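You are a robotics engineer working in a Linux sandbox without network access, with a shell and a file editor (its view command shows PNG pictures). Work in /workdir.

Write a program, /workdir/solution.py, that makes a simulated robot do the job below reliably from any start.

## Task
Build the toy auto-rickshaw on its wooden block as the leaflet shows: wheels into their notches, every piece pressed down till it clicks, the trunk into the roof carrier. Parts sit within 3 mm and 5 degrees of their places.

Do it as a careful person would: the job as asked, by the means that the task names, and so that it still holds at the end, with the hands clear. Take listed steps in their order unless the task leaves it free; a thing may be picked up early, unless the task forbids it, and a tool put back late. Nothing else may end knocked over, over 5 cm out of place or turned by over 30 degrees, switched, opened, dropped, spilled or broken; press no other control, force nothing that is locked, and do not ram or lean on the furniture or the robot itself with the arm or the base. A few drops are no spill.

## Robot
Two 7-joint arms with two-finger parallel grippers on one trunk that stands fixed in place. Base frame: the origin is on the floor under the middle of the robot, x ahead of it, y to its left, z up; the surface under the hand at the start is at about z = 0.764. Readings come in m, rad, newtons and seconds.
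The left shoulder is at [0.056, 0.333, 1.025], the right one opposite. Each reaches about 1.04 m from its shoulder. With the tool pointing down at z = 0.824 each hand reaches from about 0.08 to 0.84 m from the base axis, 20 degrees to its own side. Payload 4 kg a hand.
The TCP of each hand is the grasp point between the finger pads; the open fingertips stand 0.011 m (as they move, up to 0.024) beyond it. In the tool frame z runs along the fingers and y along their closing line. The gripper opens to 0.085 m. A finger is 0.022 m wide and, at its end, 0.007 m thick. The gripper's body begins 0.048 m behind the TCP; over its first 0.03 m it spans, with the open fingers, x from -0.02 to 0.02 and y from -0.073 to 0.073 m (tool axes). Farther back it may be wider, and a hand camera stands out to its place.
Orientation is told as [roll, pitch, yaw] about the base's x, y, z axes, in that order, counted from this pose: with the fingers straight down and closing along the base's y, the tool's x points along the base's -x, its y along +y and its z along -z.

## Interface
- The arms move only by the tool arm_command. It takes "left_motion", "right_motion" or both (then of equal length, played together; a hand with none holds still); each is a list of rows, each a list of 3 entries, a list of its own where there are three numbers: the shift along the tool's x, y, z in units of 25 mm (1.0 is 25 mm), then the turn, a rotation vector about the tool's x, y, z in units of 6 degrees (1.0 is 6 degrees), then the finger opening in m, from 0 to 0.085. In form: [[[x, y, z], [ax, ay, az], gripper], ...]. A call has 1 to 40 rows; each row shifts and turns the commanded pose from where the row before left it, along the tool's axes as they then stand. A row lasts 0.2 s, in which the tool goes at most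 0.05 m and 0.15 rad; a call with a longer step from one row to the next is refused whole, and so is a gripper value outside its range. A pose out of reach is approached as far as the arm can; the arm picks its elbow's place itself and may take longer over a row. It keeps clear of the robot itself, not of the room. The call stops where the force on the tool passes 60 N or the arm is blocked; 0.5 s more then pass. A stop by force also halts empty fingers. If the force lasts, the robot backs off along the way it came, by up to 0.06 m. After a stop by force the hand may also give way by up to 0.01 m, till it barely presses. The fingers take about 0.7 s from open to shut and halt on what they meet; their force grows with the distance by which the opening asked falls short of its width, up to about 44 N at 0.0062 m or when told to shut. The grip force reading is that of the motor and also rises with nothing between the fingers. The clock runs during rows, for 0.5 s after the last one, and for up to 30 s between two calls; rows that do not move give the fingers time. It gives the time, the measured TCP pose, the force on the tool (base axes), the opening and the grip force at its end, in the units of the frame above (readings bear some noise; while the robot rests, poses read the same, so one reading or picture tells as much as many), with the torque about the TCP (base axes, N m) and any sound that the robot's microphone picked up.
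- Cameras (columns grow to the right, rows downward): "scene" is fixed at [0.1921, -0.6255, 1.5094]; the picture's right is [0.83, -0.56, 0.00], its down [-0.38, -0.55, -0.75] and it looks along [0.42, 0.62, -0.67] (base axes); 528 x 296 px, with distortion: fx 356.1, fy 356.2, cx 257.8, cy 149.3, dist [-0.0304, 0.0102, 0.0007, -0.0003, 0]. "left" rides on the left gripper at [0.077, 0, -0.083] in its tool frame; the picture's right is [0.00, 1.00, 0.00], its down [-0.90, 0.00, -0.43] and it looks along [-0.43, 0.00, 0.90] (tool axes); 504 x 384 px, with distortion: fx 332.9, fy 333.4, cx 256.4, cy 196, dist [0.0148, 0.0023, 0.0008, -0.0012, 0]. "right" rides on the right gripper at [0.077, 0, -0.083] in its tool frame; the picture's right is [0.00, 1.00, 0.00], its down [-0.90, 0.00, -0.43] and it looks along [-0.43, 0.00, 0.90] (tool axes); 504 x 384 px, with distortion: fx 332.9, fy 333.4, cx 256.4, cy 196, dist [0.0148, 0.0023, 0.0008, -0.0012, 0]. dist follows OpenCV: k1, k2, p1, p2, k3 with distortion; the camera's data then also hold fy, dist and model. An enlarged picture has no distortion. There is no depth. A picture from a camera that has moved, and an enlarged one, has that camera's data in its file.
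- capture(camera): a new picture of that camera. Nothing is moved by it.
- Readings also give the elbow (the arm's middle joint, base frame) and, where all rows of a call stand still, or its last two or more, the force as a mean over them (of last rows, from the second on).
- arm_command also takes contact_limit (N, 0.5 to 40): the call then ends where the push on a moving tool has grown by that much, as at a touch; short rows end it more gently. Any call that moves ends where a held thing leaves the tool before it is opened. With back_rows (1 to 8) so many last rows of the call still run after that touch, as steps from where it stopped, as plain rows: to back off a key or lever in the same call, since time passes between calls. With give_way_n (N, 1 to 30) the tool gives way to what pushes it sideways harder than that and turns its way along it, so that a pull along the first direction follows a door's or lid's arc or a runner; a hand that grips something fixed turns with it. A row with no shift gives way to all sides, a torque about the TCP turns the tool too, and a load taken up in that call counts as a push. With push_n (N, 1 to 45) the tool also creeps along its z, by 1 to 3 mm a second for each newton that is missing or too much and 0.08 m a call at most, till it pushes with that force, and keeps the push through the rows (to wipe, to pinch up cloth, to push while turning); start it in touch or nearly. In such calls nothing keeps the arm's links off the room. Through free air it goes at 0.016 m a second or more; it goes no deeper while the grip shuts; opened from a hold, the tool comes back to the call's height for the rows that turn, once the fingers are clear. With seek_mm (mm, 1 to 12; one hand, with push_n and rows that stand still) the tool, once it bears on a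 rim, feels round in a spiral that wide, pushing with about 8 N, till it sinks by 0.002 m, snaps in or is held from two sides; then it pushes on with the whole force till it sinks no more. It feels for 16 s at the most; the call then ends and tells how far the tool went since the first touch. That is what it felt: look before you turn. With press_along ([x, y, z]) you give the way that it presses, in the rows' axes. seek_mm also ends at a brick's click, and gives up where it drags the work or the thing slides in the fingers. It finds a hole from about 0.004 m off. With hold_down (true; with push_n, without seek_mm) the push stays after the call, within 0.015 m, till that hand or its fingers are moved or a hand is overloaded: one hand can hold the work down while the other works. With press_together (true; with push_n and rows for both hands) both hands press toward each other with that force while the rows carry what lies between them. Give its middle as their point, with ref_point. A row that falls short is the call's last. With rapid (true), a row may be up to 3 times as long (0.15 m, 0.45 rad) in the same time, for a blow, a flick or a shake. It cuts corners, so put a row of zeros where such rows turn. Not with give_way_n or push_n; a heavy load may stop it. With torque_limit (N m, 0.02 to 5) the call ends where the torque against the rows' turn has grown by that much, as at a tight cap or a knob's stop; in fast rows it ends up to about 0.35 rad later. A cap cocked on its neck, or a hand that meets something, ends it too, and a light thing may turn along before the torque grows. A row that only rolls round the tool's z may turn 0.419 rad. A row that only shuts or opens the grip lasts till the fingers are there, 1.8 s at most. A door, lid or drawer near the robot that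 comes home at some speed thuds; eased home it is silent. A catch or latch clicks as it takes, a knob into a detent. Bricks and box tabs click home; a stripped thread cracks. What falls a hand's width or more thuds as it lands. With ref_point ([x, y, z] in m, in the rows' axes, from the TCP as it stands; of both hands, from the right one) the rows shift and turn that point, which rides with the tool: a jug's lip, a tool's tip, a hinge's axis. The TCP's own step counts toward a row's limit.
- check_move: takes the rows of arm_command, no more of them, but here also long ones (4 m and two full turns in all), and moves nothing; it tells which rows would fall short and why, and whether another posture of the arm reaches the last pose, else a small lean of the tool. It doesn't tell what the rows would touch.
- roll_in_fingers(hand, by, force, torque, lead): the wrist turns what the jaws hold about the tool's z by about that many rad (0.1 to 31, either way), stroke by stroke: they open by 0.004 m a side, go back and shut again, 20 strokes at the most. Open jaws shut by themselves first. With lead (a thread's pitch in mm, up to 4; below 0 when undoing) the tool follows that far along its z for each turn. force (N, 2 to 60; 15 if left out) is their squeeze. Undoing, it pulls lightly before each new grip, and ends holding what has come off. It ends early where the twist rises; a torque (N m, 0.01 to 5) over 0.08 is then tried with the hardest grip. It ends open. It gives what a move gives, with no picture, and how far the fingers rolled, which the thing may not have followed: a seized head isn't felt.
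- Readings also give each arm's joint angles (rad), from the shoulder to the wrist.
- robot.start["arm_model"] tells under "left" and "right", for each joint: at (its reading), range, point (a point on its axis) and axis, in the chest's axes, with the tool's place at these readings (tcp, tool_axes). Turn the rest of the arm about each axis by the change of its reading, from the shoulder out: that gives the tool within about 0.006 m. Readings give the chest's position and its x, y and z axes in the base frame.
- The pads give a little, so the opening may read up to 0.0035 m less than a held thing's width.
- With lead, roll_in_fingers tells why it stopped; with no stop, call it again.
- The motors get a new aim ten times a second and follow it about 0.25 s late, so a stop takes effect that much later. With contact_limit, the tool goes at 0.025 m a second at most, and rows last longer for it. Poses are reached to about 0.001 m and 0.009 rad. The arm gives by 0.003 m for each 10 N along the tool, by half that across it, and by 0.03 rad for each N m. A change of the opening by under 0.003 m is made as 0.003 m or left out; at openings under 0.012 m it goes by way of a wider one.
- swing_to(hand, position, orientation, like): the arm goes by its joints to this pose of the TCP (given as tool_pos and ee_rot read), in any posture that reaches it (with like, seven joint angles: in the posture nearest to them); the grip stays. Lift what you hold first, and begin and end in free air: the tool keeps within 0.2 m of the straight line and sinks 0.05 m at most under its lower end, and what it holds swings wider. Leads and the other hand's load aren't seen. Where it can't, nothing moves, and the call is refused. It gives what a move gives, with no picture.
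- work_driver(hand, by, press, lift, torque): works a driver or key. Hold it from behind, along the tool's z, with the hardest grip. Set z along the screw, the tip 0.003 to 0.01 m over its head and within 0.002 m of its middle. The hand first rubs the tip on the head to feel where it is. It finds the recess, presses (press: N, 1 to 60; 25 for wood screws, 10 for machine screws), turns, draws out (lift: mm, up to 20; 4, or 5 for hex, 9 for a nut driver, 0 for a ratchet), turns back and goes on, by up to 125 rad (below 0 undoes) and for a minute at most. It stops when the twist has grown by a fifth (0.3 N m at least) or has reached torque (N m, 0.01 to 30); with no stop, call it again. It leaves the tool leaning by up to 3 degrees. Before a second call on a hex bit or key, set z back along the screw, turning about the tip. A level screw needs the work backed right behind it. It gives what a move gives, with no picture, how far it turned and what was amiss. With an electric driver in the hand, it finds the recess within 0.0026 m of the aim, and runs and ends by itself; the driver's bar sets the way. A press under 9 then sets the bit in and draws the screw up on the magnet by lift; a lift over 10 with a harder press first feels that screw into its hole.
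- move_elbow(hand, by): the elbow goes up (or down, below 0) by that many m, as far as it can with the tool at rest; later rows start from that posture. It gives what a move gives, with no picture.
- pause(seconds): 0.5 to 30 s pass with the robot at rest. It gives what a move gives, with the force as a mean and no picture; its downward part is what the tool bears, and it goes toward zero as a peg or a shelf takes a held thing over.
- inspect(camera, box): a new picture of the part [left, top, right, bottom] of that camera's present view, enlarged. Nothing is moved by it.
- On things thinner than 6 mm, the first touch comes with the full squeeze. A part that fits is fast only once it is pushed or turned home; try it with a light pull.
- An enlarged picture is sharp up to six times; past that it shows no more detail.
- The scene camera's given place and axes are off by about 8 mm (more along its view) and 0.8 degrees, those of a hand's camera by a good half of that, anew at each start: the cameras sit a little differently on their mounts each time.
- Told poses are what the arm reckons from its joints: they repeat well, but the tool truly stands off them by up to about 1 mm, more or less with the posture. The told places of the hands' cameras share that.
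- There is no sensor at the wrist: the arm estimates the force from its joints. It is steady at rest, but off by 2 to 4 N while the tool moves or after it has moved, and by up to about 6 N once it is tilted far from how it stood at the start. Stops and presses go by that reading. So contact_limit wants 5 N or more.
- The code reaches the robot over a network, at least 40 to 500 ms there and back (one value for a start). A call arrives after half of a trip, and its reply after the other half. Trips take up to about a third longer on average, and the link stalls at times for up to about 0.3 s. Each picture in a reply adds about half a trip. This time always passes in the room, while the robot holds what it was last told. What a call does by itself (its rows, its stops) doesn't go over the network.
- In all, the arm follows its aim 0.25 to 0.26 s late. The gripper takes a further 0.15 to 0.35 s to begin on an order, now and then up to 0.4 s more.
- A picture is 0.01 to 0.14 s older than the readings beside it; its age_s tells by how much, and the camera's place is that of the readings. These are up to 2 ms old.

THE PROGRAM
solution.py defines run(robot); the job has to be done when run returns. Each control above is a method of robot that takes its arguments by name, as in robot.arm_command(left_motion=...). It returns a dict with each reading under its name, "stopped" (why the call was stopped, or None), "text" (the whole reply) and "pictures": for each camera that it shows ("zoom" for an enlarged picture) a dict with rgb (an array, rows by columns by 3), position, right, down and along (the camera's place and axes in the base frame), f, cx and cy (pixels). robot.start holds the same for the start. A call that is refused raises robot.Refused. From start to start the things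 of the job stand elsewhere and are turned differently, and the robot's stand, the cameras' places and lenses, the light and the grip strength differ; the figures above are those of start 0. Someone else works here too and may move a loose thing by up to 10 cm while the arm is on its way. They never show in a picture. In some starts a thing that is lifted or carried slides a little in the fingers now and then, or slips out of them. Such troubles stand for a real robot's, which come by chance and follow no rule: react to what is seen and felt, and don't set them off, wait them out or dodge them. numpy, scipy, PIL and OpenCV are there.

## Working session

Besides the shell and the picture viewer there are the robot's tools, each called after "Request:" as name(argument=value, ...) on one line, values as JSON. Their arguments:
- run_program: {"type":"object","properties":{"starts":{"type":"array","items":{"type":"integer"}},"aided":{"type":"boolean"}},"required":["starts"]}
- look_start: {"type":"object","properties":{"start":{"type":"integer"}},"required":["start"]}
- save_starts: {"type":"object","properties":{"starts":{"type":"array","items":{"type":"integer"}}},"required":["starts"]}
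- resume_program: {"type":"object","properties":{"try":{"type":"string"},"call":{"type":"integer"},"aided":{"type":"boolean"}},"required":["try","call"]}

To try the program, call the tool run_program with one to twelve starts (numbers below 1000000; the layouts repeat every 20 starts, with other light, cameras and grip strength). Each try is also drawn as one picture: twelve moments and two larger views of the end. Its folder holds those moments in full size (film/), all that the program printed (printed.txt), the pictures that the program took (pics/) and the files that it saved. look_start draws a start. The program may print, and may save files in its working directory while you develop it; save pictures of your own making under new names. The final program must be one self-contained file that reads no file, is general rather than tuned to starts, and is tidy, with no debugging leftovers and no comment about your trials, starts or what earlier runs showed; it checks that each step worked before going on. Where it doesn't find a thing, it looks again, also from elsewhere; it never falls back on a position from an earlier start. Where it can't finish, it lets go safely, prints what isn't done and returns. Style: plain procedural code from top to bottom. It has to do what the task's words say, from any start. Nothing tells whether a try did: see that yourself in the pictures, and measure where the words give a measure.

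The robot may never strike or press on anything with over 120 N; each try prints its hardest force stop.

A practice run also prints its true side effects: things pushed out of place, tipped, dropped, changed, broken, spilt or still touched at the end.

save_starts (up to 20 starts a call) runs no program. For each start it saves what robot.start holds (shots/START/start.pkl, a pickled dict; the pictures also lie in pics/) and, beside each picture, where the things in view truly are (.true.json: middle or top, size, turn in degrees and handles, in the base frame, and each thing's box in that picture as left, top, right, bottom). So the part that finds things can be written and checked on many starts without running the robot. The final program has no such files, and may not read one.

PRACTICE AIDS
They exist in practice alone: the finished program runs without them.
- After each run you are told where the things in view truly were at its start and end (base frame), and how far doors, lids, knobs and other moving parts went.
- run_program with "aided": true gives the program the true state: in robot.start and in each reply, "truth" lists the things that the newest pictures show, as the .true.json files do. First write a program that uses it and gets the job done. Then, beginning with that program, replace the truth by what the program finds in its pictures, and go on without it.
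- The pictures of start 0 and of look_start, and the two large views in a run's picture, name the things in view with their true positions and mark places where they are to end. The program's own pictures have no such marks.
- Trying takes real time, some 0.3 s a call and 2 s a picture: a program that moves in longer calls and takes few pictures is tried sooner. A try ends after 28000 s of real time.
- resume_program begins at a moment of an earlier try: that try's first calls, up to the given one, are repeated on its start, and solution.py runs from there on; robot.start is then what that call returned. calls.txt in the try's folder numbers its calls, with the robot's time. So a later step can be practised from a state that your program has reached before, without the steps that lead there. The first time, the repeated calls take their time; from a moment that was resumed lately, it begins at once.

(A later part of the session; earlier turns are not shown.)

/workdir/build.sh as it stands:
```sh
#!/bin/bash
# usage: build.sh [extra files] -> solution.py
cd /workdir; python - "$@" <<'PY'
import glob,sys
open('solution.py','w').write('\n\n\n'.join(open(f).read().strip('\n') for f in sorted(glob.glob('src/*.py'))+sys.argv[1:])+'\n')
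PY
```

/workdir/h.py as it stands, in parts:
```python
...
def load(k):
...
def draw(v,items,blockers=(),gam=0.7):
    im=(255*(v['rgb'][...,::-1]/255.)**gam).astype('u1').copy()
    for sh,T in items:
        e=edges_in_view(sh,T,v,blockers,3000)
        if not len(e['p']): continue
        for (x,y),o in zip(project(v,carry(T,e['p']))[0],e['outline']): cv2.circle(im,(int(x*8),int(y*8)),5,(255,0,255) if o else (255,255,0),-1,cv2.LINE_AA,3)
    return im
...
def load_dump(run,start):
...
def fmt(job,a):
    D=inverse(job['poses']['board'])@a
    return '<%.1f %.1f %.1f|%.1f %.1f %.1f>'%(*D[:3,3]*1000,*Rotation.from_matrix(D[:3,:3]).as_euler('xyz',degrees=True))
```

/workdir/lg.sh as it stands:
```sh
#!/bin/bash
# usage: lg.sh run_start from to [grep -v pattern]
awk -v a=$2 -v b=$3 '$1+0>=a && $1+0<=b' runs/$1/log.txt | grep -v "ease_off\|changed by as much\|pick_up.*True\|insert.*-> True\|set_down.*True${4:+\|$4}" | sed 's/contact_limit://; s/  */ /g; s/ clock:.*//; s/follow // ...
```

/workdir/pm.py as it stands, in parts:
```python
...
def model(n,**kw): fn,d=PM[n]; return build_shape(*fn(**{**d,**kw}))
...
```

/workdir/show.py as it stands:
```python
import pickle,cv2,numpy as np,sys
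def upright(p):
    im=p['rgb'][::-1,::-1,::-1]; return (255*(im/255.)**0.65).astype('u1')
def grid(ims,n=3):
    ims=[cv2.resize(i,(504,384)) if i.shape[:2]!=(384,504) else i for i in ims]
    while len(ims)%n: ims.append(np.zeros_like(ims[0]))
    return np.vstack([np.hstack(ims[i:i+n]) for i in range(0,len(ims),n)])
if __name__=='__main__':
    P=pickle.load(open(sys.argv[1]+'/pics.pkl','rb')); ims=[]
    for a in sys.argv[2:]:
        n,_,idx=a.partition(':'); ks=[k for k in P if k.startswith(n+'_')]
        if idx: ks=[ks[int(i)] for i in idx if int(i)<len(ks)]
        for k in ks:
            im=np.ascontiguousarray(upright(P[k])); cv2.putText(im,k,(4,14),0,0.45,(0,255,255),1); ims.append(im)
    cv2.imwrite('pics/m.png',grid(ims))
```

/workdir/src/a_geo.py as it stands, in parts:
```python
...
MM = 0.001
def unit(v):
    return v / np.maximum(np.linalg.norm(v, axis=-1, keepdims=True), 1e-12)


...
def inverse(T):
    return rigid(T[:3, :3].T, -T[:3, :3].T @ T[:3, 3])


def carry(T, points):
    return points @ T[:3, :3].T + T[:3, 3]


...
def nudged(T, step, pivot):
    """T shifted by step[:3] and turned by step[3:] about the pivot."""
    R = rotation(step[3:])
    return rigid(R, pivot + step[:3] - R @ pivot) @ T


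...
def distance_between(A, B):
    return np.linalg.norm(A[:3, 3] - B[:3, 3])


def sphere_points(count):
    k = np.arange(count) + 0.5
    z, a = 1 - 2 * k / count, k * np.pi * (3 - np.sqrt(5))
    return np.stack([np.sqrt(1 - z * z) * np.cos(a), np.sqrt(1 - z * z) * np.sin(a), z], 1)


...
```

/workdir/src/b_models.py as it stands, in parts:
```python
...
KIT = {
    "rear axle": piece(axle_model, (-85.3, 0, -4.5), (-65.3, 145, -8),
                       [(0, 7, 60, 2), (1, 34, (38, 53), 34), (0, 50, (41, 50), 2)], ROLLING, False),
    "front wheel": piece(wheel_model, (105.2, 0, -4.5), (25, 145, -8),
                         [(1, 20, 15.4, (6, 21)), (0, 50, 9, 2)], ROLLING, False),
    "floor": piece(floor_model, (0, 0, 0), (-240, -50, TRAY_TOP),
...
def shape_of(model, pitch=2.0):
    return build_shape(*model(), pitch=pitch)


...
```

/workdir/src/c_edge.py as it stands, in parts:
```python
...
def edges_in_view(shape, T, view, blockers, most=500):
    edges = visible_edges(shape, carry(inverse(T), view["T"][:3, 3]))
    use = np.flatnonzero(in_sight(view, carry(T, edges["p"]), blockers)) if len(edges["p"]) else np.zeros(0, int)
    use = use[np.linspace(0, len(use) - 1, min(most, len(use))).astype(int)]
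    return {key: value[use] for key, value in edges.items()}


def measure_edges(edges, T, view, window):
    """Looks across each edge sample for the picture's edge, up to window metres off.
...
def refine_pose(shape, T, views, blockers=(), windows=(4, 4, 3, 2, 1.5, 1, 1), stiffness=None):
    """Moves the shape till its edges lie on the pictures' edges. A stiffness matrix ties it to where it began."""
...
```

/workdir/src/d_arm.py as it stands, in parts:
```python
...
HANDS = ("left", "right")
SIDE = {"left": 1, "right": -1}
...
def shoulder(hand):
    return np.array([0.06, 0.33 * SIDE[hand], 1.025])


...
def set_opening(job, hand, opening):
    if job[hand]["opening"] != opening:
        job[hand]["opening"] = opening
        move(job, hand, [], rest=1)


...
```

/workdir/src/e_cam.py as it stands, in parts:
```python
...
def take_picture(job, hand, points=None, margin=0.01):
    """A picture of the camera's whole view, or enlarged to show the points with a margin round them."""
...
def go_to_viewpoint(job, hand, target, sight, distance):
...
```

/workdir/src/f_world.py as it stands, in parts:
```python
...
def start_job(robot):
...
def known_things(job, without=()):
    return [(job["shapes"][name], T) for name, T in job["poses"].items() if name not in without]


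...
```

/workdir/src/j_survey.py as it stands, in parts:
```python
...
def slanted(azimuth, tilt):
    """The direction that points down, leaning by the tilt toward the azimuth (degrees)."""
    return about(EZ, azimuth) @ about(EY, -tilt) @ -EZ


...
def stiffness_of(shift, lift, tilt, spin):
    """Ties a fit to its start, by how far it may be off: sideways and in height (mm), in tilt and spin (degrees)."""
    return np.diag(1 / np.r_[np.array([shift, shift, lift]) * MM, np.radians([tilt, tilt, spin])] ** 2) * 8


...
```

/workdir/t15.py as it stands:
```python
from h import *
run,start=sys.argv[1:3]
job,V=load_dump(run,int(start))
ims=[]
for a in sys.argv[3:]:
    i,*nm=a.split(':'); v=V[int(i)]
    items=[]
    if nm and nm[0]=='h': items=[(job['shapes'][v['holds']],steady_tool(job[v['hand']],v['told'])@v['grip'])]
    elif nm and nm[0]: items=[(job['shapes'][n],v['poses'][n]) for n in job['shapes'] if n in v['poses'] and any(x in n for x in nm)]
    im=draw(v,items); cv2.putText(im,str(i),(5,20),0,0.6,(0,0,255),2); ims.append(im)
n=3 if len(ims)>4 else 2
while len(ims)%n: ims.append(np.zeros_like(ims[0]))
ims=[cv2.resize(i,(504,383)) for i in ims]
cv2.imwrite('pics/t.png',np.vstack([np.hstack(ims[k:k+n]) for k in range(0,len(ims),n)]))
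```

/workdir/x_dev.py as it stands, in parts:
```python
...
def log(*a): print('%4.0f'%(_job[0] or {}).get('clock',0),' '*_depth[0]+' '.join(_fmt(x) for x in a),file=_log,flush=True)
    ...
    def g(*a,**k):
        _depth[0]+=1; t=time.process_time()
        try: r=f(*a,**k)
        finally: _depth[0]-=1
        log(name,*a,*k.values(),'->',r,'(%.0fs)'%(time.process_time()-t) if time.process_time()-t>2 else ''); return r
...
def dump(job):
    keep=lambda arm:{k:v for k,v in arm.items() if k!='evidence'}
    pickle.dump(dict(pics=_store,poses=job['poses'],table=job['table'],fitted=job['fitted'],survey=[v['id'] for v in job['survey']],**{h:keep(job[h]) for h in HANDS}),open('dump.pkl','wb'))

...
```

```bash
cd /workdir; ./lg.sh 016_start62 150 1250 'search\|track\|vehicle\|PLAN' | cut -c1-110 | head -150
```

```text
 171 check_grip v31 0.46 (0 -0.3 0.1|-0.5 -0.1 -0.1)
 175 check_grip v33 0.43 (0.1 0 -0.1|0 -0.2 0.1)
 181 lower {5} at [0.9 0.8 1.1] F [2.0 -0.6 0.5] w6.8 
 184 misplacement v36 0.61 (-0.1 0.3 0|-0.6 -0.1 -0.3)
 184 fit_piece rear axle -> True
 191 pick_up front wheel -> False
 206 check_grip v39 0.52 (-0.8 -0.2 -4.5|-0.5 0.1 0.1)
 209 check_grip v41 0.53 (0 -0.1 0.1|-0.3 0 0.2)
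 216 lower {5} at [0.3 1.6 -0.3] F [1.5 -0.8 3.8] w15.2 
 219 misplacement v44 0.59 (-0.3 0.5 0.5|-0.5 -0.4 0.1)
 219 fit_piece front wheel -> True
 238 check_grip v46 0.91 (0 0.1 -0.2|0.2 0.1 -0.1)
 241 check_grip v48 0.91 (0 0 0|0.1 0 0.1)
 248 lower {8} at [0.7 1.0 1.7] F [0.6 -0.8 6.0] w8.1 
 251 ! heard: snap
 251 lower {20} at [0.6 1.5 1.2] F [-1.3 0.4 17.1] w8.1 
 259 misplacement v51 0.88 (0.1 0.1 1.2|0.1 0.2 -0.1)
 259 fit_piece floor -> True
 286 check_grip v53 0.60 (-0.2 -0.1 0.9|0.2 1.3 -0.3)
 291 lower {5} at [-3.7 -90.1 -20.5] F [-3.9 -1.2 -3.0] w36.0 
 317 check_grip v55 0.43 (0.8 -0.7 -2.5|0 -8.5 0.2)
 321 check_grip v57 0.65 (-0.8 0.1 1.2|0 0.8 -0.1)
 327 lower {8} at [-0.3 1.0 1.7] F [-3.3 -0.2 7.0] w36.0 
 330 lower {20} at [-0.4 1.2 1.2] F [-6.5 -2.1 17.4] w36.0 
 338 misplacement v60 0.57 (0.2 0.5 0.4|-0.1 0.8 0)
 351 lower {15} at [66.9 3.6 36.9] F [0.2 -1.0 1.9] w0.0 
 354 lower {15} at [66.5 3.8 36.6] F [-3.3 -3.3 12.7] w0.0 
 356 press_home mudguard -> False
 371 study mudguard v61.. True 0.59 <68.9 2.1 1.5|0.4 -0.2 0.4>
 391 check_grip v65 0.84 (0 -0.3 0.4|-0.8 0.6 0.3)
 395 check_grip v67 0.88 (0.1 0.1 -0.1|0 -0.2 0)
 400 lower {8} at [0.3 1.4 11.4] F [-0.6 0.4 1.0] w36.0 
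 405 !  3 (right hand): it sank and bears again or is held from two sides
 405 insert {push_n:12} at [3.3 2.0 2.2] F [-0.5 1.0 2.1] w36.0
 409 misplacement v70 0.70 (1.3 -0.1 1.1|-0.3 1.0 0.4)
 420 lower {15} at [68.7 4.0 36.9] F [-3.5 -1.2 15.8] w0.0 
 423 ! heard: snap
 423 lower {15} at [68.6 3.8 35.7] F [-6.7 -4.9 23.4] w0.0 
 426 press_home mudguard -> True
 426 fit_piece mudguard -> True
 447 check_grip v72 0.84 (-0.1 0.1 -0.2|0.1 -1.1 0.2)
 452 check_grip v74 0.69 (1.9 0 0.5|0 -8.2 0.1)
 458 lower {8} at [1.1 1.3 7.5] F [1.5 -0.6 1.1] w34.1 
 475 insert {push_n:12} at [0.4 0.6 3.1] F [2.6 -1.4 7.0] w34.1
 482 misplacement v77 0.79 (0 0.2 1.7|-0.3 0.3 -0.1)
 493 lower {15} at [7.2 0.5 34.8] F [-0.2 0.6 14.8] w0.0 
 496 ! heard: snap
 496 lower {15} at [7.3 0.7 33.6] F [-3.9 2.9 25.1] w0.0 
 498 press_home driver seat -> True
 498 fit_piece driver seat -> True
 516 check_grip v79 0.84 (0.1 0.7 -0.2|0.7 -0.2 0.2)
 520 check_grip v81 0.85 (0 0.2 0|0.3 0.1 0.2)
 526 lower {8} at [-0.6 0.6 2.6] F [1.0 -0.5 6.3] w10.9 
 529 lower {20} at [-0.5 0.8 2.4] F [-2.4 1.5 18.7] w10.9 
 538 misplacement v84 0.82 (-0.3 1.1 3.4|0.8 -0.1 0.2)
 550 lower {15} at [-73.2 0.8 32.8] F [0.2 -0.5 10.7] w0.0 
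 553 lower {15} at [-73.2 1.0 32.6] F [-3.1 0.9 21.7] w0.0 
 555 press_home passenger seat -> False
 568 study passenger seat v85.. True 0.726 <-77.6 1.0 12.2|0 -0.3 0.3>
 585 check_grip v89 0.84 (-0.1 0.3 -0.2|0 0.1 0.3)
 588 check_grip v91 0.85 (0 0.2 0|0.3 0 0.1)
 594 lower {8} at [-1.3 0.8 3.2] F [1.5 -0.9 2.0] w10.9 
 598 lower {20} at [-1.2 1.3 2.8] F [-2.2 0.8 13.7] w10.9 
 606 misplacement v94 0.81 (0.7 0.5 0.8|0.9 -1.0 -0.2)
 619 lower {15} at [-73.1 0.5 33.2] F [2.1 0.8 2.3] w0.0 
 622 lower {15} at [-73.0 1.0 32.8] F [-1.4 2.4 13.9] w0.0 
 624 press_home passenger seat -> False
 637 study passenger seat v95.. True 0.705 <-77.5 1.1 11.7|-0.4 -0.7 -0.8>
 654 check_grip v99 0.83 (0.3 0.3 0.1|0.8 -0.6 0)
 657 check_grip v101 0.84 (0 0.4 0|0.6 0.1 0.3)
 663 lower {8} at [-1.5 1.5 1.9] F [1.8 0.3 7.3] w10.9 
 666 lower {20} at [-1.5 1.7 1.6] F [-1.4 1.6 18.3] w10.9 
 675 misplacement v104 0.81 (-0.2 1.2 3.4|0.8 -0.1 0.1)
 687 lower {15} at [-74.8 1.9 32.7] F [0.5 0.6 11.1] w0.0 
 690 lower {15} at [-74.7 2.2 32.5] F [-2.7 2.1 22.0] w0.0 
 692 press_home passenger seat -> False
 706 study passenger seat v105.. True 0.695 <-77.4 1.2 11.9|-0.2 -0.6 -0.1>
 723 check_grip v109 0.84 (0.3 0.2 -0.1|0.1 -0.5 0.1)
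 726 check_grip v111 0.84 (-0.1 0.2 -0.1|0.3 0.2 0.2)
 732 lower {8} at [-2.1 2.0 3.0] F [1.6 -0.4 0.6] w10.9 
 735 lower {20} at [-2.0 2.4 2.8] F [-1.8 1.5 13.2] w10.9 
 744 misplacement v114 0.81 (-0.3 1.2 3.3|0.9 -0.1 -0.2)
 756 lower {15} at [-74.4 1.9 32.8] F [-1.5 0.5 10.6] w0.0 
 760 lower {15} at [-74.3 2.1 32.5] F [-3.6 1.4 22.4] w0.0 
 762 press_home passenger seat -> False
 775 study passenger seat v115.. True 0.689 <-77.9 1.0 12.2|-0.1 0.2 -1.0>
 791 check_grip v119 0.84 (0 0.2 0|0.3 -0.1 0.3)
 795 check_grip v121 0.85 (0 0.2 -0.1|0.3 0.1 0.2)
 801 lower {8} at [-1.7 1.9 3.2] F [2.0 0.3 0] w10.9 
 804 lower {20} at [-1.6 2.1 2.9] F [-1.3 1.8 12.0] w10.9 
 812 misplacement v124 0.82 (-0.6 1.0 3.4|0.7 -0.2 -0.2)
 825 lower {15} at [-74.9 1.3 32.7] F [-0.3 -0.1 11.1] w0.0 
 828 lower {15} at [-74.7 1.6 32.4] F [-3.9 1.6 23.5] w0.0 
 830 press_home passenger seat -> False
 843 study passenger seat v125.. True 0.681 <-77.3 1.0 11.6|-0.6 -0.8 -0.1>
 859 check_grip v129 0.84 (-0.2 0.3 -0.1|0.4 0.1 0.2)
 862 check_grip v131 0.85 (0.1 0.3 0|0.4 0 0.2)
 868 lower {8} at [-1.0 1.9 2.4] F [1.1 0.8 6.4] w10.9 
 871 lower {20} at [-1.1 2.0 2.1] F [-1.4 2.1 18.3] w10.9 
 880 misplacement v134 0.83 (0.6 0.4 1.4|0.7 -0.7 0.1)
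 893 lower {15} at [-72.6 1.8 32.5] F [0.3 1.5 14.2] w0.0 
 896 ! heard: snap
 896 lower {15} at [-72.6 1.9 31.5] F [-3.6 3.1 25.3] w0.0 
 898 press_home passenger seat -> True
 898 fit_piece passenger seat -> True
 915 check_grip v136 0.74 (-0.2 -0.1 0.1|0.2 0.6 0.2)
 918 check_grip v138 0.62 (0.2 -0.1 -0.1|-0.1 -0.2 0.2)
 925 lower {8} at [0.5 1.0 2.3] F [2.4 0.4 4.8] w21.7 
 928 ! heard: snap
 928 lower {20} at [3.3 0.9 -0.7] F [1.3 -1.5 11.0] w21.7 
 936 misplacement v141 0.81 (0.1 0.3 0.5|-0.2 -1.4 0.2)
 936 fit_piece headlamp -> True
 955 check_grip v143 0.75 (0.4 0 -0.1|-0.4 -0.4 0.1)
 960 check_grip v145 0.76 (0.2 0 0|0 -0.2 0)
 966 lower {8} at [-0.4 1.7 3.1] F [1.7 0.8 0] w10.9 
 969 ! heard: snap
 969 lower {20} at [-0.5 1.5 1.6] F [-1.5 3.1 10.5] w10.9 
 977 misplacement v148 0.81 (-0.7 0 0.6|0 -0.2 -0.3)
 977 fit_piece handlebar -> True
1002 check_grip v150 0.53 (1.0 -0.5 -0.2|-0.3 -0.8 0.1)
1007 check_grip v152 0.54 (-0.2 0.3 0|0.2 0.2 -0.2)
1014 lower {8} at [-0.8 1.0 2.4] F [-1.6 -0.1 6.1] w20.1 
1017 lower {20} at [-0.8 1.2 2.2] F [-3.6 -2.4 15.3] w20.1 
1026 misplacement v155 0.78 (-0.2 -0.7 1.7|-0.5 -0.1 0.3)
1044 lower {15} at [-116.5 3.0 99.7] F [1.7 0.8 12.2] w0.0 
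1047 lower {15} at [-116.5 3.6 99.2] F [-1.6 2.0 24.1] w0.0 
1049 press_home rear shell -> False
1062 study rear shell v156.. True 0.496 <-121.0 1.1 10.8|0 3.4 0.5>
1082 check_grip v160 0.44 (0.6 0.4 -0.3|0.3 -0.7 -0.1)
1087 check_grip v162 0.48 (-0.2 0.3 0.1|0.2 0.2 -0.1)
1093 lower {8} at [-1.2 0.7 1.3] F [0.7 0.4 5.4] w20.1 
1096 lower {20} at [-1.0 1.0 0.9] F [-2.4 1.3 16.3] w20.1 
1104 misplacement v165 0.66 (-1.1 0.9 2.3|0.4 0.6 -0.5)
1117 lower {15} at [-116.1 0.9 99.8] F [-0.3 -0.3 12.0] w0.0 
1120 lower {15} at [-116.1 1.3 99.5] F [-2.7 0.7 22.4] w0.0 
1122 press_home rear shell -> False
1135 study rear shell v166.. True 0.547 <-115.1 -0.2 11.4|0.2 -0.2 -0.2>
1152 check_grip v170 0.44 (0.2 -0.4 -0.1|-0.5 -0.2 0)
1157 check_grip v172 0.49 (-0.1 0.6 -0.2|0.4 0.1 0)
1164 lower {8} at [-1.2 1.0 2.6] F [1.0 0.4 7.0] w20.1 
1167 lower {20} at [-1.0 1.0 2.4] F [-0.9 1.2 19.0] w20.1 
1175 misplacement v175 0.68 (-1.1 1.1 2.4|0.5 0.6 0.2)
1188 lower {15} at [-115.1 0.3 99.6] F [1.4 0 12.1] w0.0 
1190 lower {15} at [-115.1 0.9 99.3] F [-1.5 1.2 23.9] w0.0 
1193 press_home rear shell -> False
1205 study rear shell v176.. True 0.545 <-114.9 -0.7 11.2|0 -0.3 0.2>
1224 check_grip v180 0.43 (-0.4 -0.3 0|-0.4 0.3 0.2)
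1229 check_grip v182 0.50 (0.2 0.2 -0.1|0.2 -0.1 0)
1235 lower {8} at [-1.1 0.3 2.7] F [0.6 0.2 6.0] w20.1 
1238 lower {20} at [-0.9 0.6 2.4] F [-1.6 1.1 18.2] w20.1 
```

```bash
cd /workdir; ./lg.sh 016_start60 840 960 | cut -c1-130 | head -40; grep -n "cowl\|left the tool" runs/016_start60/log.txt | cut -c1-150 | head -20
```

```text
 841 lower {8} at [-0.8 1.0 2.9] F [0.3 0.7 2.4] w5.9 
 844 ! heard: snap
 844 lower {20} at [-0.8 1.7 1.6] F [-1.7 -1.0 12.5] w5.9 
 851 vehicle v130 (-0.3 1.6 0.1|0 0 0)
 851 misplacement v131 0.84 (0.2 0.3 0.3|-0.1 0.4 0.1)
 851 fit_piece windscreen -> True
 851 PLAN right door <-354.7 130.3 -25.0|0 0 0.6> l w5 come17 go17 tilt 0>0 tip(-0 0 57) 0s
 862 track v132 0.62 (-0.1 0 0|-0.1 0.1 -0.4)
 875 check_grip v133 0.54 (4.7 0.5 0.5|0.4 -7.9 -0.1)
 875 vehicle v134 (-0.4 0.4 0|0 0 -0.1)
 882 check_grip v135 0.57 (5.3 -0.2 0.1|-0.4 -7.8 -0.4)
 882 vehicle v136 (-0.2 0.4 0|0 0 0)
 885 lower {8} at [-1.0 0.6 10.8] F [-0.7 1.4 -0.4] w5.9 
 903 insert {push_n:12} at [4.6 -2.6 9.2] F [4.8 -0.6 7.4] w5.9
 904 check_grip v137 0.63 (0.1 -0.4 -0.1|-0.4 -0.1 0)
 904 vehicle v138 (0.6 -0.7 0|0 0 -0.3)
 908 lower {8} at [-0.1 -0.3 10.2] F [0.2 2.6 1.3] w5.9 
 925 insert {push_n:12} at [4.6 -3.2 7.4] F [5.3 -2.8 5.9] w5.9
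 927 check_grip v139 0.67 (0.2 -0.5 -0.1|-0.1 -0.2 0.5)
 927 vehicle v140 (-0.9 -1.2 0|0 0 0)
 931 lower {8} at [-0.9 -0.6 8.4] F [-0.2 0.8 2.2] w5.9 
 948 insert {push_n:12} at [-0.9 0 4.8] F [-1.3 3.3 6.5] w5.9
 950 insert right door -> False
 957 lower {6} at [-347.1 -13.2 -20.9] F [-0.5 0.6 1.4] w5.9 
 960 put_aside left -> None
10: 166  study cowl v33.. True 0.728 <271.2 270.7 -33.2|99.4 -89.6 -14.0>
11: 166 locate cowl -> True
178: 618  PLAN cowl <271.2 270.7 -33.2|99.4 -89.6 -14.0> r w56 come61 go68 tilt 30>60 tip(2 11 21) lean0 STOP <-288.4 0.1 17.0|-90.0 0.0 -89.9> 2s
180: 636  pick_up cowl -> True
183: 651  set_down cowl -> True
184: 651  PLAN cowl <-289.5 -0.2 17.0|-90.0 0.0 -89.9> l w17 come29 go29 tilt 45>45 tip(0 -42 24) lean0 2s
186: 670  pick_up cowl -> True
187: 673     ! stopped in row 12 (left hand): the held thing left the tool; the commanded pose is now the measured one heard: thud
188: 673  insert cowl -> False
190: 686   study cowl v107.. False -0.222 None
191: 712    study cowl v113.. True 0.857 <-213.3 -100.7 -15.6|175.5 89.2 -128.8>
192: 712   locate cowl -> True
193: 712  search cowl -> True
194: 712  PLAN cowl <-213.3 -100.7 -15.6|175.5 89.2 -128.8> l w49 come57 go61 tilt 45>45 tip(-3 -34 24) lean0 STOP <-198.0 112.9 17.0|-90.0 0.0 110.1>
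196: 734  pick_up cowl -> True
200: 748  set_down cowl -> True
201: 748  PLAN cowl <-197.6 113.1 17.0|-90.0 0.0 110.1> l w17 come29 go29 tilt 45>45 tip(0 -42 24) lean0 3s
203: 765  pick_up cowl -> True
213: 792  insert cowl -> True
219: 815  press_home cowl -> True
```

```bash
cd /workdir; python t15.py 016 60 132:right 133:h 135:h >/dev/null; cp pics/t.png pics/t1.png; python t15.py 016 67 37:wheel 38:h 42:h 43; python - <<'E'
import cv2,numpy as np
a=cv2.imread('/workdir/pics/t1.png');b=cv2.imread('/workdir/pics/t.png')
cv2.imwrite('/workdir/pics/t.png',np.vstack([np.hstack([a[:383],a[383:,:504]]),np.hstack([b[:383],b[383:,:504]])]))
E
```

```text
(no output)
```

View /workdir/pics/t.png

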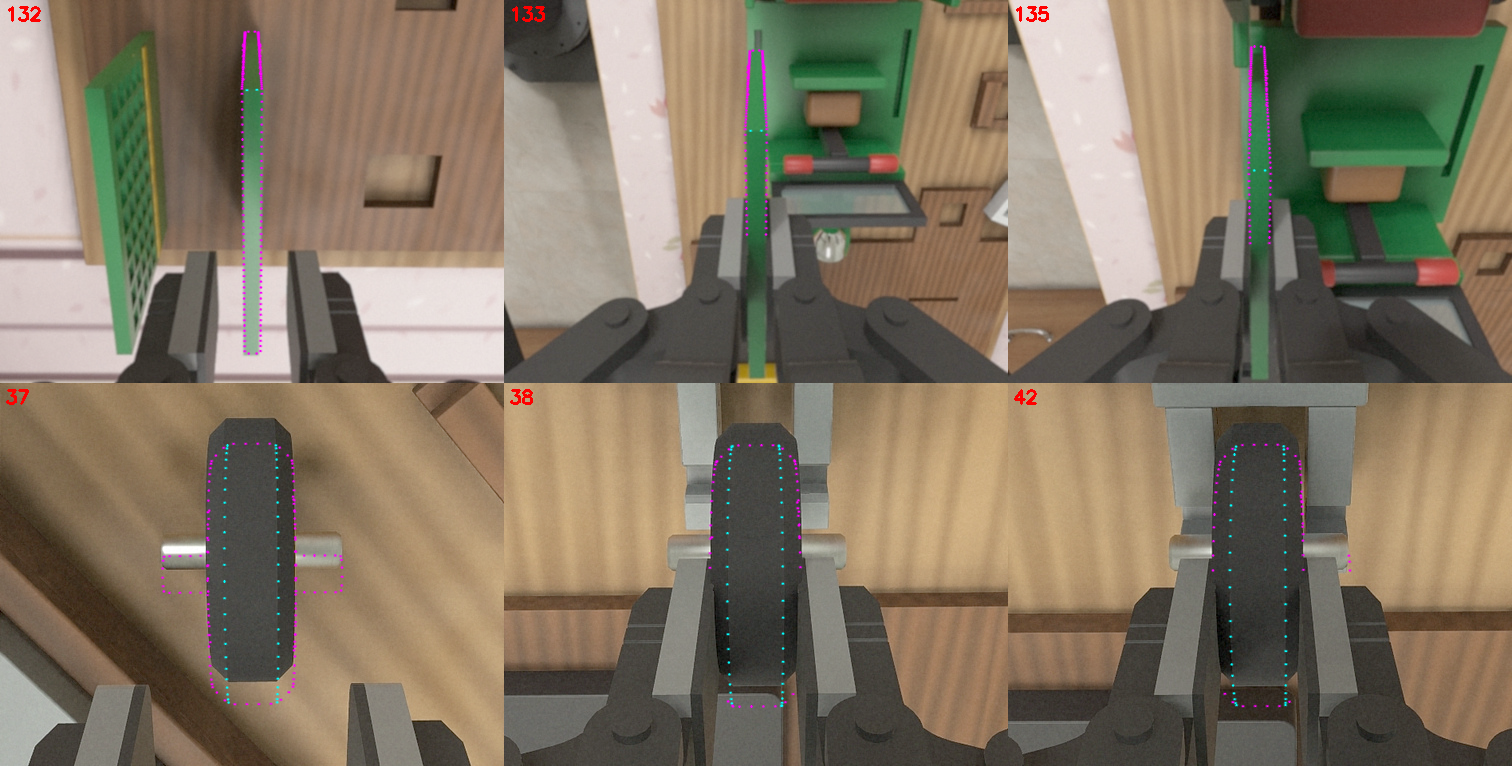

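```bash
cd /workdir
head -c 900 runs/016_start60/calls.txt; wc -l runs/016_start60/calls.txt; awk '/ 85[0-9]\./' runs/016_start60/calls.txt | cut -c1-140 | head; grep -A21 "^toy floor" tab.txt | head -4;  grep -A2 "^driver seat\|^rear shell\|^grille\|^toy canopy\|^toy wind\|^roof\|^toy trunk\|^front cowl" tab.txt | cut -c1-140; awk '/^toy floor/{f=1;next} /^[a-z]/{f=0} f{print $1,$2,$3,$4,$5}' tab.txt | tr '\n' ';'
```

```text
1 4.3 s arm_command
2 8.1 s arm_command
3 8.2 s inspect
4 10.7 s arm_command
5 10.8 s inspect
6 13.6 s arm_command
7 13.7 s inspect
8 20.0 s arm_command
9 20.1 s inspect
10 22.7 s arm_command
11 22.8 s inspect
12 26.5 s arm_command
13 26.6 s inspect
14 29.2 s arm_command
15 29.3 s inspect
16 31.6 s arm_command
17 31.7 s inspect
18 34.0 s arm_command
19 34.0 s inspect
20 36.3 s arm_command
21 36.4 s inspect
22 38.6 s arm_command
23 38.7 s inspect
24 40.0 s arm_command
25 43.4 s arm_command
26 43.5 s inspect
27 46.8 s arm_command
28 46.8 s inspect
29 50.1 s arm_command
30 50.2 s inspect
31 54.5 s arm_command
32 54.5 s inspect
33 57.4 s arm_command
34 57.5 s inspect
35 60.4 s arm_command
36 60.5 s inspect
37 62.9 s arm_command
38 63.0 s inspect
39 65.1 s arm_command
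40 65.2 s inspect
41 67.4 s arm_command
42 67.5 s inspect
43 69.8 s arm_command
44 69.9 s inspect
45 79.7 s arm_command
46 83.566 runs/016_start60/calls.txt
417 850.6 s arm_command
418 850.6 s inspect
419 850.9 s inspect
420 852.7 s arm_command
421 855.9 s arm_command
toy floor
   0 [0.49, 0.28, 0.798] [0.18, 0.11, 0.051] -90.0 0 [0.773, 0.824] 
   1 [0.54, 0.18, 0.798] [0.18, 0.11, 0.051] -90.0 0 [0.773, 0.824] 
   2 [0.54, 0.33, 0.798] [0.18, 0.11, 0.051] -90.0 0 [0.773, 0.824] 
toy trunk
   0 [0.585, -0.37, 0.793] [0.054, 0.038, 0.026] -90.0 0 [0.78, 0.806] 
   1 [0.573, -0.517, 0.786] [0.054, 0.038, 0.026] -142.0 19 [0.764, 0.809] 
--
driver seat
   0 [0.761, 0.44, 0.78] [0.024, 0.034, 0.031] 49.0 90 [0.764, 0.796] 
   1 [0.578, 0.348, 0.78] [0.024, 0.034, 0.031] 90.0 87 [0.764, 0.796] 
--
front cowl
   0 [0.788, -0.264, 0.772] [0.017, 0.084, 0.056] 14.0 90 [0.764, 0.781] 
   1 [0.715, -0.375, 0.801] [0.017, 0.084, 0.056] -90.0 0 [0.773, 0.829] 
--
toy windscreen
   0 [0.665, -0.225, 0.796] [0.006, 0.082, 0.047] -90.0 0 [0.773, 0.82] 
   1 [0.715, -0.325, 0.796] [0.006, 0.082, 0.047] -90.0 0 [0.773, 0.82] 
--
rear shell
   0 [0.665, -0.359, 0.821] [0.067, 0.11, 0.096] -90.0 0 [0.773, 0.869] 
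   1 [0.715, -0.459, 0.821] [0.067, 0.11, 0.096] -90.0 0 [0.773, 0.869] 
--
grille door
   0 [0.71, 0.36, 0.817] [0.086, 0.006, 0.088] -90.0 0 [0.773, 0.861] 
   0 [0.67, 0.36, 0.817] [0.086, 0.006, 0.088] -90.0 0 [0.773, 0.861] 
--
toy canopy
   0 [0.49, -0.273, 0.792] [0.189, 0.114, 0.039] -90.0 0 [0.773, 0.812] 
   1 [0.54, -0.373, 0.792] [0.189, 0.114, 0.039] -90.0 0 [0.773, 0.812] 
--
roof carrier
   0 [0.732, -0.109, 0.783] [0.068, 0.054, 0.021] 156.0 1 [0.771, 0.794] 
   1 [0.715, -0.225, 0.783] [0.068, 0.054, 0.021] -90.0 0 [0.773, 0.794] 
0 [0.49, 0.28, 0.798] [0.18,;1 [0.54, 0.18, 0.798] [0.18,;2 [0.54, 0.33, 0.798] [0.18,;3 [0.44, 0.18, 0.798] [0.18,;4 [0.49, 0.13, 0.798] [0.18,;5 [0.44, 0.33, 0.798] [0.18,;6 [0.49, 0.18, 0.798] [0.18,;7 [0.49, 0.23, 0.798] [0.18,;8 [0.49, 0.33, 0.798] [0.18,;9 [0.49, 0.18, 0.798] [0.18,;10 [0.49, 0.18, 0.798] [0.18,;11 [0.49, 0.23, 0.798] [0.18,;12 [0.44, 0.28, 0.798] [0.18,;13 [0.54, 0.33, 0.798] [0.18,;14 [0.54, 0.28, 0.798] [0.18,;15 [0.49, 0.18, 0.798] [0.18,;16 [0.54, 0.13, 0.798] [0.18,;17 [0.54, 0.18, 0.798] [0.18,;18 [0.49, 0.33, 0.798] [0.18,;19 [0.49, 0.33, 0.798] [0.18,;
```

```bash
cd /workdir; cat > x_exp.py <<'E'
def restore(robot,path,fitted):
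    D=pickle.load(open(path,'rb')); job=start_job(robot)
    for h in HANDS:
        for k in ('mount','told_mount','told_offset','cast','pairs'): job[h][k]=D[h][k]
        job[h]['opening']=round(job[h]['width']); job[h]['parked']=False
    job['table']=D['table']; job['poses']=dict(D['pics'][131]['poses']); job['fitted']=fitted
    return job
def run(robot):
    job=restore(robot,'/workdir/runs/016_start60/dump.pkl',[])
    F=job['poses']['frame']; c=carry(F,np.array([-5,0,40])*MM)
    pts=carry(F,np.array(list(itertools.product((-125,135),(-55,55),(-20,100))))*MM)
    for hand in HANDS:
        set_opening(job,hand,85)
        outward=np.degrees(np.arctan2(*(c-shoulder(hand))[1::-1]))
        for az,tilt,d in ((0,0,.3),(0,55,.3),(60,55,.3),(-60,55,.3),(100,45,.3),(-100,45,.3),(-20*SIDE[hand],62,.5),(0,65,.42)):
            if go_to_viewpoint(job,hand,c,slanted(outward+az,tilt),d):
                take_picture(job,hand,pts,0.0)
                for x in (-85,0,80): take_picture(job,hand,carry(F,np.array([x,0,35])*MM)+sphere_points(40)*0.07,0)
                log(hand,az,tilt,len(_store))
    dump(job)
E
./build.sh x_dev.py x_exp.py
```

```text
(no output)
```

Request:
resume_program(try="016_start60", call=419)

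```text
start 60: the program crashed; ended at 851 s after 0 calls; force stops 0; side effects: none; picture: runs/017_start60/film.png
truly, at the start (base frame, m): rear axle middle [0.685, 0.071, 0.797], turned -90.0 degrees; front wheel middle [0.624, -0.064, 0.797], turned -4.0 degrees; toy trunk middle [0.585, -0.37, 0.793], turned -90.0 degrees; toy floor middle [0.49, 0.28, 0.798], turned -90.0 degrees; front mudguard middle [0.402, 0.128, 0.783], turned 154.0 degrees; toy headlamp middle [0.605, 0.189, 0.789], turned -90.0 degrees; passenger seat middle [0.596, 0.456, 0.789], turned 85.0 degrees; driver seat middle [0.761, 0.44, 0.78], turned 49.0 degrees; toy handlebar middle [0.605, 0.245, 0.806], turned -90.0 degrees; front cowl middle [0.788, -0.264, 0.772], turned 14.0 degrees; toy windscreen middle [0.665, -0.225, 0.796], turned -90.0 degrees; rear shell middle [0.665, -0.359, 0.821], turned -90.0 degrees; grille door middle [0.71, 0.36, 0.817], turned -90.0 degrees; grille door middle [0.67, 0.36, 0.817], turned -90.0 degrees; toy canopy middle [0.49, -0.273, 0.792], turned -90.0 degrees; roof carrier middle [0.732, -0.109, 0.783], turned 156.0 degrees
truly, at the end (base frame, m): rear axle middle [0.541, 0.091, 0.8], turned -90.0 degrees; front wheel middle [0.542, -0.1, 0.8], turned 90.0 degrees; toy floor middle [0.541, 0.04, 0.824], turned -90.0 degrees; front mudguard middle [0.541, -0.091, 0.82], turned -90.0 degrees; toy headlamp middle [0.541, -0.093, 0.85], turned -90.0 degrees; passenger seat middle [0.541, 0.083, 0.84], turned -90.0 degrees; driver seat middle [0.541, -0.002, 0.824], turned 90.0 degrees; toy handlebar middle [0.541, -0.025, 0.841], turned -90.0 degrees; front cowl middle [0.541, -0.041, 0.836], turned -90.0 degrees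; toy windscreen middle [0.541, -0.041, 0.881], turned -90.0 degrees; rear shell middle [0.541, 0.097, 0.856], turned -90.0 degrees; grille door middle [0.711, 0.36, 0.817], turned -90.0 degrees; grille door middle [0.671, 0.36, 0.817], turned -90.0 degrees; toy canopy middle [0.49, -0.272, 0.792], turned -90.0 degrees; roof carrier middle [0.732, -0.109, 0.783], turned 156.0 degrees; toy frame middle [0.541, 0.009, 0.797], turned -90.0 degrees
Traceback (most recent call last):
  File "solution.py", line 2105, in run
    job=restore(robot,'/workdir/runs/016_start60/dump.pkl',[])
  File "solution.py", line 2098, in restore
    D=pickle.load(open(path,'rb')); job=start_job(robot)
                                        ~~~~~~~~~^^^^^^^
  File "solution.py", line 986, in start_job
    arm, picture = job[hand], robot.start["pictures"][hand]
                              ~~~~~~~~~~~~~~~~~~~~~~~^^^^^^
KeyError: 'left'
```

```bash
cd /workdir; python - <<'E'
s=open('x_exp.py').read()
s=s.replace("D=pickle.load(open(path,'rb')); job=start_job(robot)","""D=pickle.load(open(path,'rb'))
    robot.start=robot.pause(seconds=0.5); robot.start['pictures']={h:robot.capture(camera=h)['pictures'][h] for h in HANDS}; job=start_job(robot)""")
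open('x_exp.py','w').write(s)
E
./build.sh x_dev.py x_exp.py
```

```text
(no output)
```

Request:
resume_program(try="016_start60", call=419)

```text
start 60: the program ran to its end; ended at 945 s after 77 calls; force stops 0; side effects: none; picture: runs/018_start60/film.png
truly, at the start (base frame, m): rear axle middle [0.685, 0.071, 0.797], turned -90.0 degrees; front wheel middle [0.624, -0.064, 0.797], turned -4.0 degrees; toy trunk middle [0.585, -0.37, 0.793], turned -90.0 degrees; toy floor middle [0.49, 0.28, 0.798], turned -90.0 degrees; front mudguard middle [0.402, 0.128, 0.783], turned 154.0 degrees; toy headlamp middle [0.605, 0.189, 0.789], turned -90.0 degrees; passenger seat middle [0.596, 0.456, 0.789], turned 85.0 degrees; driver seat middle [0.761, 0.44, 0.78], turned 49.0 degrees; toy handlebar middle [0.605, 0.245, 0.806], turned -90.0 degrees; front cowl middle [0.788, -0.264, 0.772], turned 14.0 degrees; toy windscreen middle [0.665, -0.225, 0.796], turned -90.0 degrees; rear shell middle [0.665, -0.359, 0.821], turned -90.0 degrees; grille door middle [0.71, 0.36, 0.817], turned -90.0 degrees; grille door middle [0.67, 0.36, 0.817], turned -90.0 degrees; toy canopy middle [0.49, -0.273, 0.792], turned -90.0 degrees; roof carrier middle [0.732, -0.109, 0.783], turned 156.0 degrees
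truly, at the end (base frame, m): rear axle middle [0.541, 0.091, 0.8], turned -90.0 degrees; front wheel middle [0.542, -0.1, 0.8], turned 90.0 degrees; toy trunk middle [0.585, -0.37, 0.793], turned -90.0 degrees; toy floor middle [0.541, 0.04, 0.824], turned -90.0 degrees; front mudguard middle [0.541, -0.091, 0.82], turned -90.0 degrees; toy headlamp middle [0.541, -0.093, 0.85], turned -90.0 degrees; passenger seat middle [0.541, 0.083, 0.84], turned -90.0 degrees; driver seat middle [0.541, -0.002, 0.824], turned 90.0 degrees; toy handlebar middle [0.541, -0.025, 0.841], turned -90.0 degrees; front cowl middle [0.541, -0.041, 0.836], turned -90.0 degrees; toy windscreen middle [0.541, -0.041, 0.881], turned -90.0 degrees; rear shell middle [0.541, 0.097, 0.856], turned -90.0 degrees; grille door middle [0.711, 0.36, 0.817], turned -90.0 degrees; grille door middle [0.671, 0.36, 0.817], turned -90.0 degrees; toy canopy middle [0.49, -0.272, 0.792], turned -90.0 degrees; roof carrier middle [0.732, -0.109, 0.783], turned 156.0 degrees
```

```bash
cd /workdir; cat runs/018_start60/log.txt | cut -c1-100; sed -i 's/for h in HANDS: learn_backdrop(job,h,\[v for v in job\[.survey.\]\[:-2\] if v\[.hand.\]==h\])/for h in HANDS if D["survey"] else (): learn_backdrop(job,h,[v for v in job["survey"][:-2] if v["hand"]==h])/' h.py; python t15.py 018 60 4 8 24:floor:mud:lamp:seat:bar:shell:cowl:wind 36 44 52
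```

```text
 862 left 0 0 4
 868 left 0 55 8
 876 left 60 55 12
 883 left -60 55 16
 889 left 100 45 20
 894 left -100 45 24
 899 left -20 62 28
 909 right 0 0 32
 915 right 0 55 36
 918 right 60 55 40
 926 right -60 55 44
 932 right 100 45 48
 937 right -100 45 52
 944 right 20 62 56
```

View /workdir/pics/t.png

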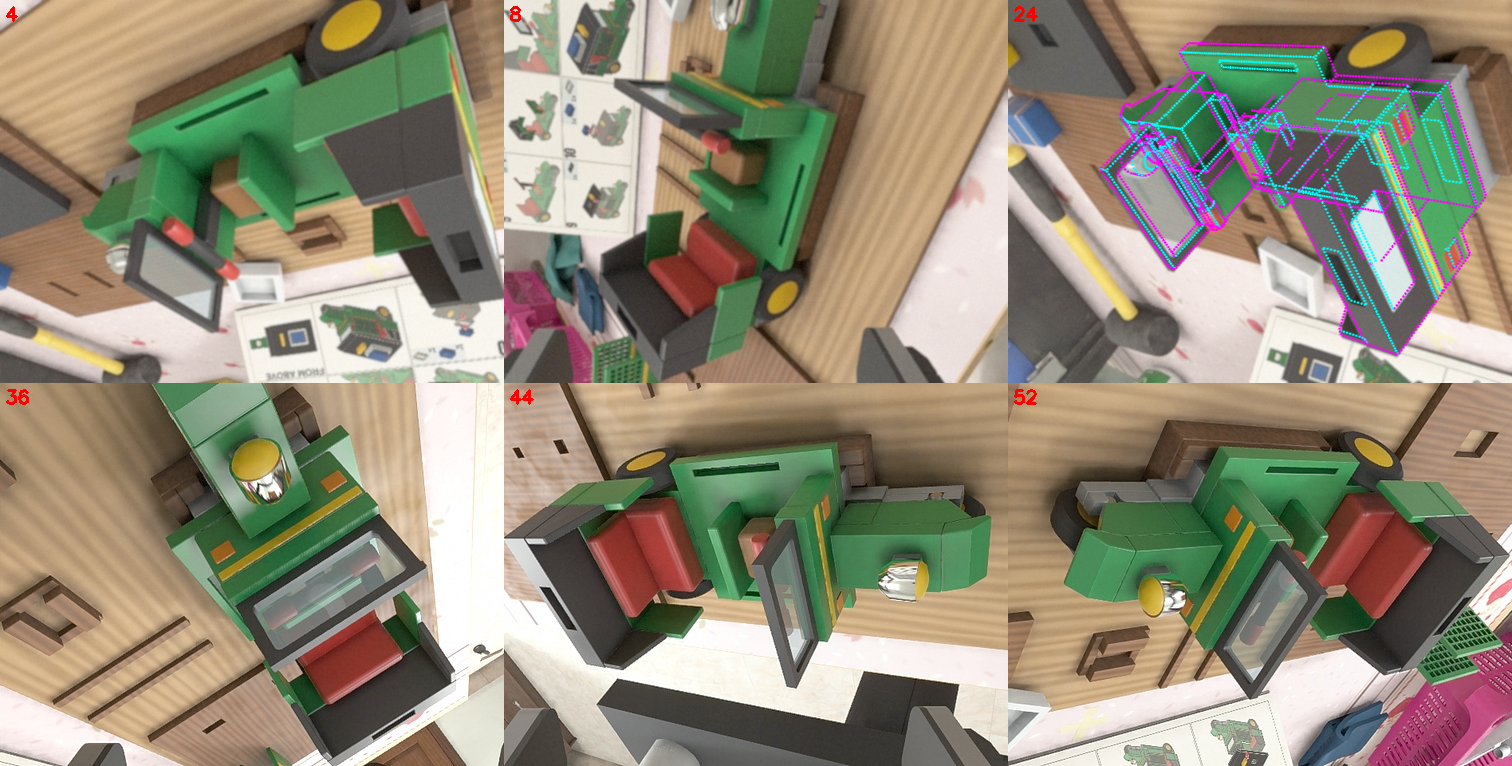

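```bash
cd /workdir; cat > t16.py <<'E'
from h import *
job,V=load_dump(sys.argv[1],int(sys.argv[2])); n=job['npics']
F=job['poses']['frame']
names=['frame']+[k for k in KIT if k in job['poses'] and distance_between(job['poses'][k],F@KIT[k]['place'])<0.006]
P={k:job['poses'][k] for k in names+['board']}
stations=[[V[i] for i in range(s,s+4)] for s in range(0,n,4)]
def system(k,T,views,w):
    sh=job['shapes'][k]; bl=[(job['shapes'][o],U) for o,U in P.items() if o!=k]; out=[]
    for v in views:
        e=edges_in_view(sh,T,v,bl,300)
        if len(e['p'])>5: out.append(measure_edges(e,T,v,w*MM))
    return out
for it,w in enumerate((3,2.5,2,1.5,1.2,1,1,0.8)):
    N=6*(len(names)+len(stations)); H=np.zeros((N,N)); g=np.zeros(N); c=carry(F,np.array([0,0,.03]))
    for s,views in enumerate(stations):
        for i,k in enumerate(names):
            for pts,nrm,gap,st,sc in system(k,P[k],views,w):
                J=np.c_[nrm,np.cross(pts-c,nrm)]; J=np.c_[J,-J]; tol=np.maximum(0.3*w*MM,0.5/sc)
                wt=st*tol**2/(tol**2+gap**2)**2
                ix=np.r_[6*i:6*i+6,6*(len(names)+s):6*(len(names)+s)+6]
                H[np.ix_(ix,ix)]+=J.T@(J*wt[:,None]); g[ix]+=J.T@(gap*wt)
    pri=np.r_[np.tile(np.r_[[1/(2*MM)**2]*3,[1/np.radians(2)**2]*3],len(names)),np.tile(np.r_[[30/(1*MM)**2]*3,[30/np.radians(.2)**2]*3],len(stations))]
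    x=np.linalg.solve(H+np.diag(pri),g).reshape(-1,6)
    for i,k in enumerate(names): P[k]=nudged(P[k],x[i],c)
    for s,views in enumerate(stations):
        for v in views: v['T']=nudged(v['T'],x[len(names)+s],c)
print('frame',fmt(job,P['frame']), P['frame'][:3,3])
for k in names[1:]:
    D=inverse(P['frame'])@P[k]; sh=job['shapes'][k]
    print('%-15s'%k,'middle off',(carry(D,sh['middle'])-carry(inverse(F)@job['poses'][k],sh['middle']))*1000,'origin',D[:3,3]*1000,Rotation.from_matrix(D[:3,:3]).as_euler('xyz',degrees=True))
pickle.dump((P,[s[0]['T'] for s in stations]),open('cache/veh.pkl','wb'))
E
OMP_NUM_THREADS=2 python t16.py 018 60
```

```text
frame <0.0 1.1 0.3|-0.1 0.0 0.2> [0.54 0.   0.8 ]
rear axle       middle off [-0.08  0.72 -0.37] origin [-85.38   0.72  -4.87] [-0.11 -1.99 -0.09]
front wheel     middle off [-0.01 -0.78 -0.43] origin [105.19  -0.78  -4.93] [   2.61   -0.52 -178.66]
floor           middle off [-0.19  0.24  0.13] origin [-0.17  0.1   0.17] [-0.06 -0.06 -0.19]
mudguard        middle off [1.57 0.13 0.32] origin [67.62  0.23  0.22] [ 0.26 -0.2  -0.08]
headlamp        middle off [ 1.06 -0.07  0.53] origin [97.06  0.23 35.54] [ 1.96 -0.06  0.84]
driver seat     middle off [-0.17 -0.04  1.23] origin [ 6.7   0.08 10.24] [ -0.85  -0.87 179.98]
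passenger seat  middle off [0.2  0.05 0.37] origin [-76.07  -0.01   9.35] [-0.13  0.65 -0.13]
handlebar       middle off [-0.07  0.16  0.5 ] origin [29.92  0.24  9.5 ] [0.19 0.02 0.1 ]
rear shell      middle off [-0.46  0.39 -0.14] origin [-115.39    0.37    8.82] [-0.15 -0.1  -0.24]
cowl            middle off [ 0.17 -0.03  0.11] origin [46.78 -0.04  9.11] [-0.04 -0.3  -0.42]
windscreen      middle off [-0.15  0.09  0.44] origin [46.25  0.07 58.44] [-0.09  0.34 -0.2 ]
```

```bash
cd /workdir; cat > t17.py <<'E'
from h import *
# shift of each solid / rim of a model against the whole, over views
def parts_shift(job,name,model,T,views,acc):
    solids,rims=model(); sh=shape_of(model); bl=known_things(job,[name])
    for v in views:
        U=refine_pose(sh,T,[v],bl,(1.5,1,1,.7),stiffness_of(1,.3,.2,.5))
        e=edges_in_view(sh,U,v,bl,3000)
        if len(e['p'])<30: continue
        pts,nrm,gap,st,sc=measure_edges(e,U,v,2*MM); nrm=nrm@U[:3,:3]
        for i,(a,b,*_) in enumerate(rims):
            d=np.linalg.norm(np.cross(e['p']-a,unit(b-a)),axis=1); m=(d<.05*MM)&((e['p']-a)@(b-a)>0)&((e['p']-b)@(a-b)>0)&(st>.5)
            if m.sum()>2: n=rims[i][3]; k=nrm[m]@n; acc.setdefault(('rim',i,tuple(np.round((a+b)*500,1)),tuple(n+0)),[]).append(np.median(gap[m]/k)/MM)
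acc={}
for s in (60,62,67,73):
    job,V=load_dump('016',s); F=V[30]['poses']['frame']; job['poses']={'frame':F,'board':V[30]['poses']['board']}
    parts_shift(job,'frame',frame_model,F,[V[i] for i in range(1,22) if V[i]['f']>450],acc)
for k,x in acc.items(): print(k[1],np.array(k[2]),np.array(k[3]),len(x),'%.2f +- %.2f'%(np.median(x),np.std(x)))
E
python t17.py; grep -n "study mudguard" runs/016_start6*/log.txt | cut -c1-120
```

```text
0 [-20.4   0.    0. ] [1. 0. 0.] 18 -0.08 +- 0.24
1 [20.4  0.   0. ] [-1.  0.  0.] 18 0.09 +- 0.20
2 [  0.  -12.4   0. ] [0. 1. 0.] 18 -0.09 +- 0.08
3 [ 0.  12.4  0. ] [ 0. -1.  0.] 18 0.21 +- 0.27
4 [60.6  0.   0. ] [1. 0. 0.] 18 0.11 +- 0.12
5 [71.4  0.   0. ] [-1.  0.  0.] 18 0.13 +- 0.21
6 [ 66.  -11.4   0. ] [0. 1. 0.] 18 0.06 +- 0.08
7 [66.  11.4  0. ] [ 0. -1.  0.] 18 0.22 +- 0.23
runs/016_start60/log.txt:4: 114  study mudguard v24.. True 0.821 <-109.1 -110.3 -24.7|-0.5 19.7 -115.9>
runs/016_start62/log.txt:4: 120  study mudguard v24.. True 0.676 <12.1 -143.9 -22.5|90.4 -0.2 7.6>
runs/016_start62/log.txt:79: 371   study mudguard v61.. True 0.59 <68.9 2.1 1.5|0.4 -0.2 0.4>
runs/016_start67/log.txt:4: 126  study mudguard v24.. True 0.89 <-126.9 110.2 -23.0|16.7 5.9 124.4>
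```

```bash
cd /workdir; cat > t18.py <<'E'
from h import *
job,V=load_dump('016',62); T=V[27]['poses']['mudguard']; sh=job['shapes']['mudguard']
ims=[draw(V[i],[(sh,T)]) for i in (24,25,26)]
job,V=load_dump('018',60); P,C=pickle.load(open('cache/veh.pkl','rb'))
for i in (11,43,47):
    v=V[i]; v['T']=C[i//4]; ims.append(draw(v,[(sh,P['mudguard']),(job['shapes']['frame'],P['frame'])],[(job['shapes'][n],P[n]) for n in P if n not in('mudguard','frame')]))
cv2.imwrite('pics/t.png',grid(ims))
E
python t18.py
```

```text
(no output)
```

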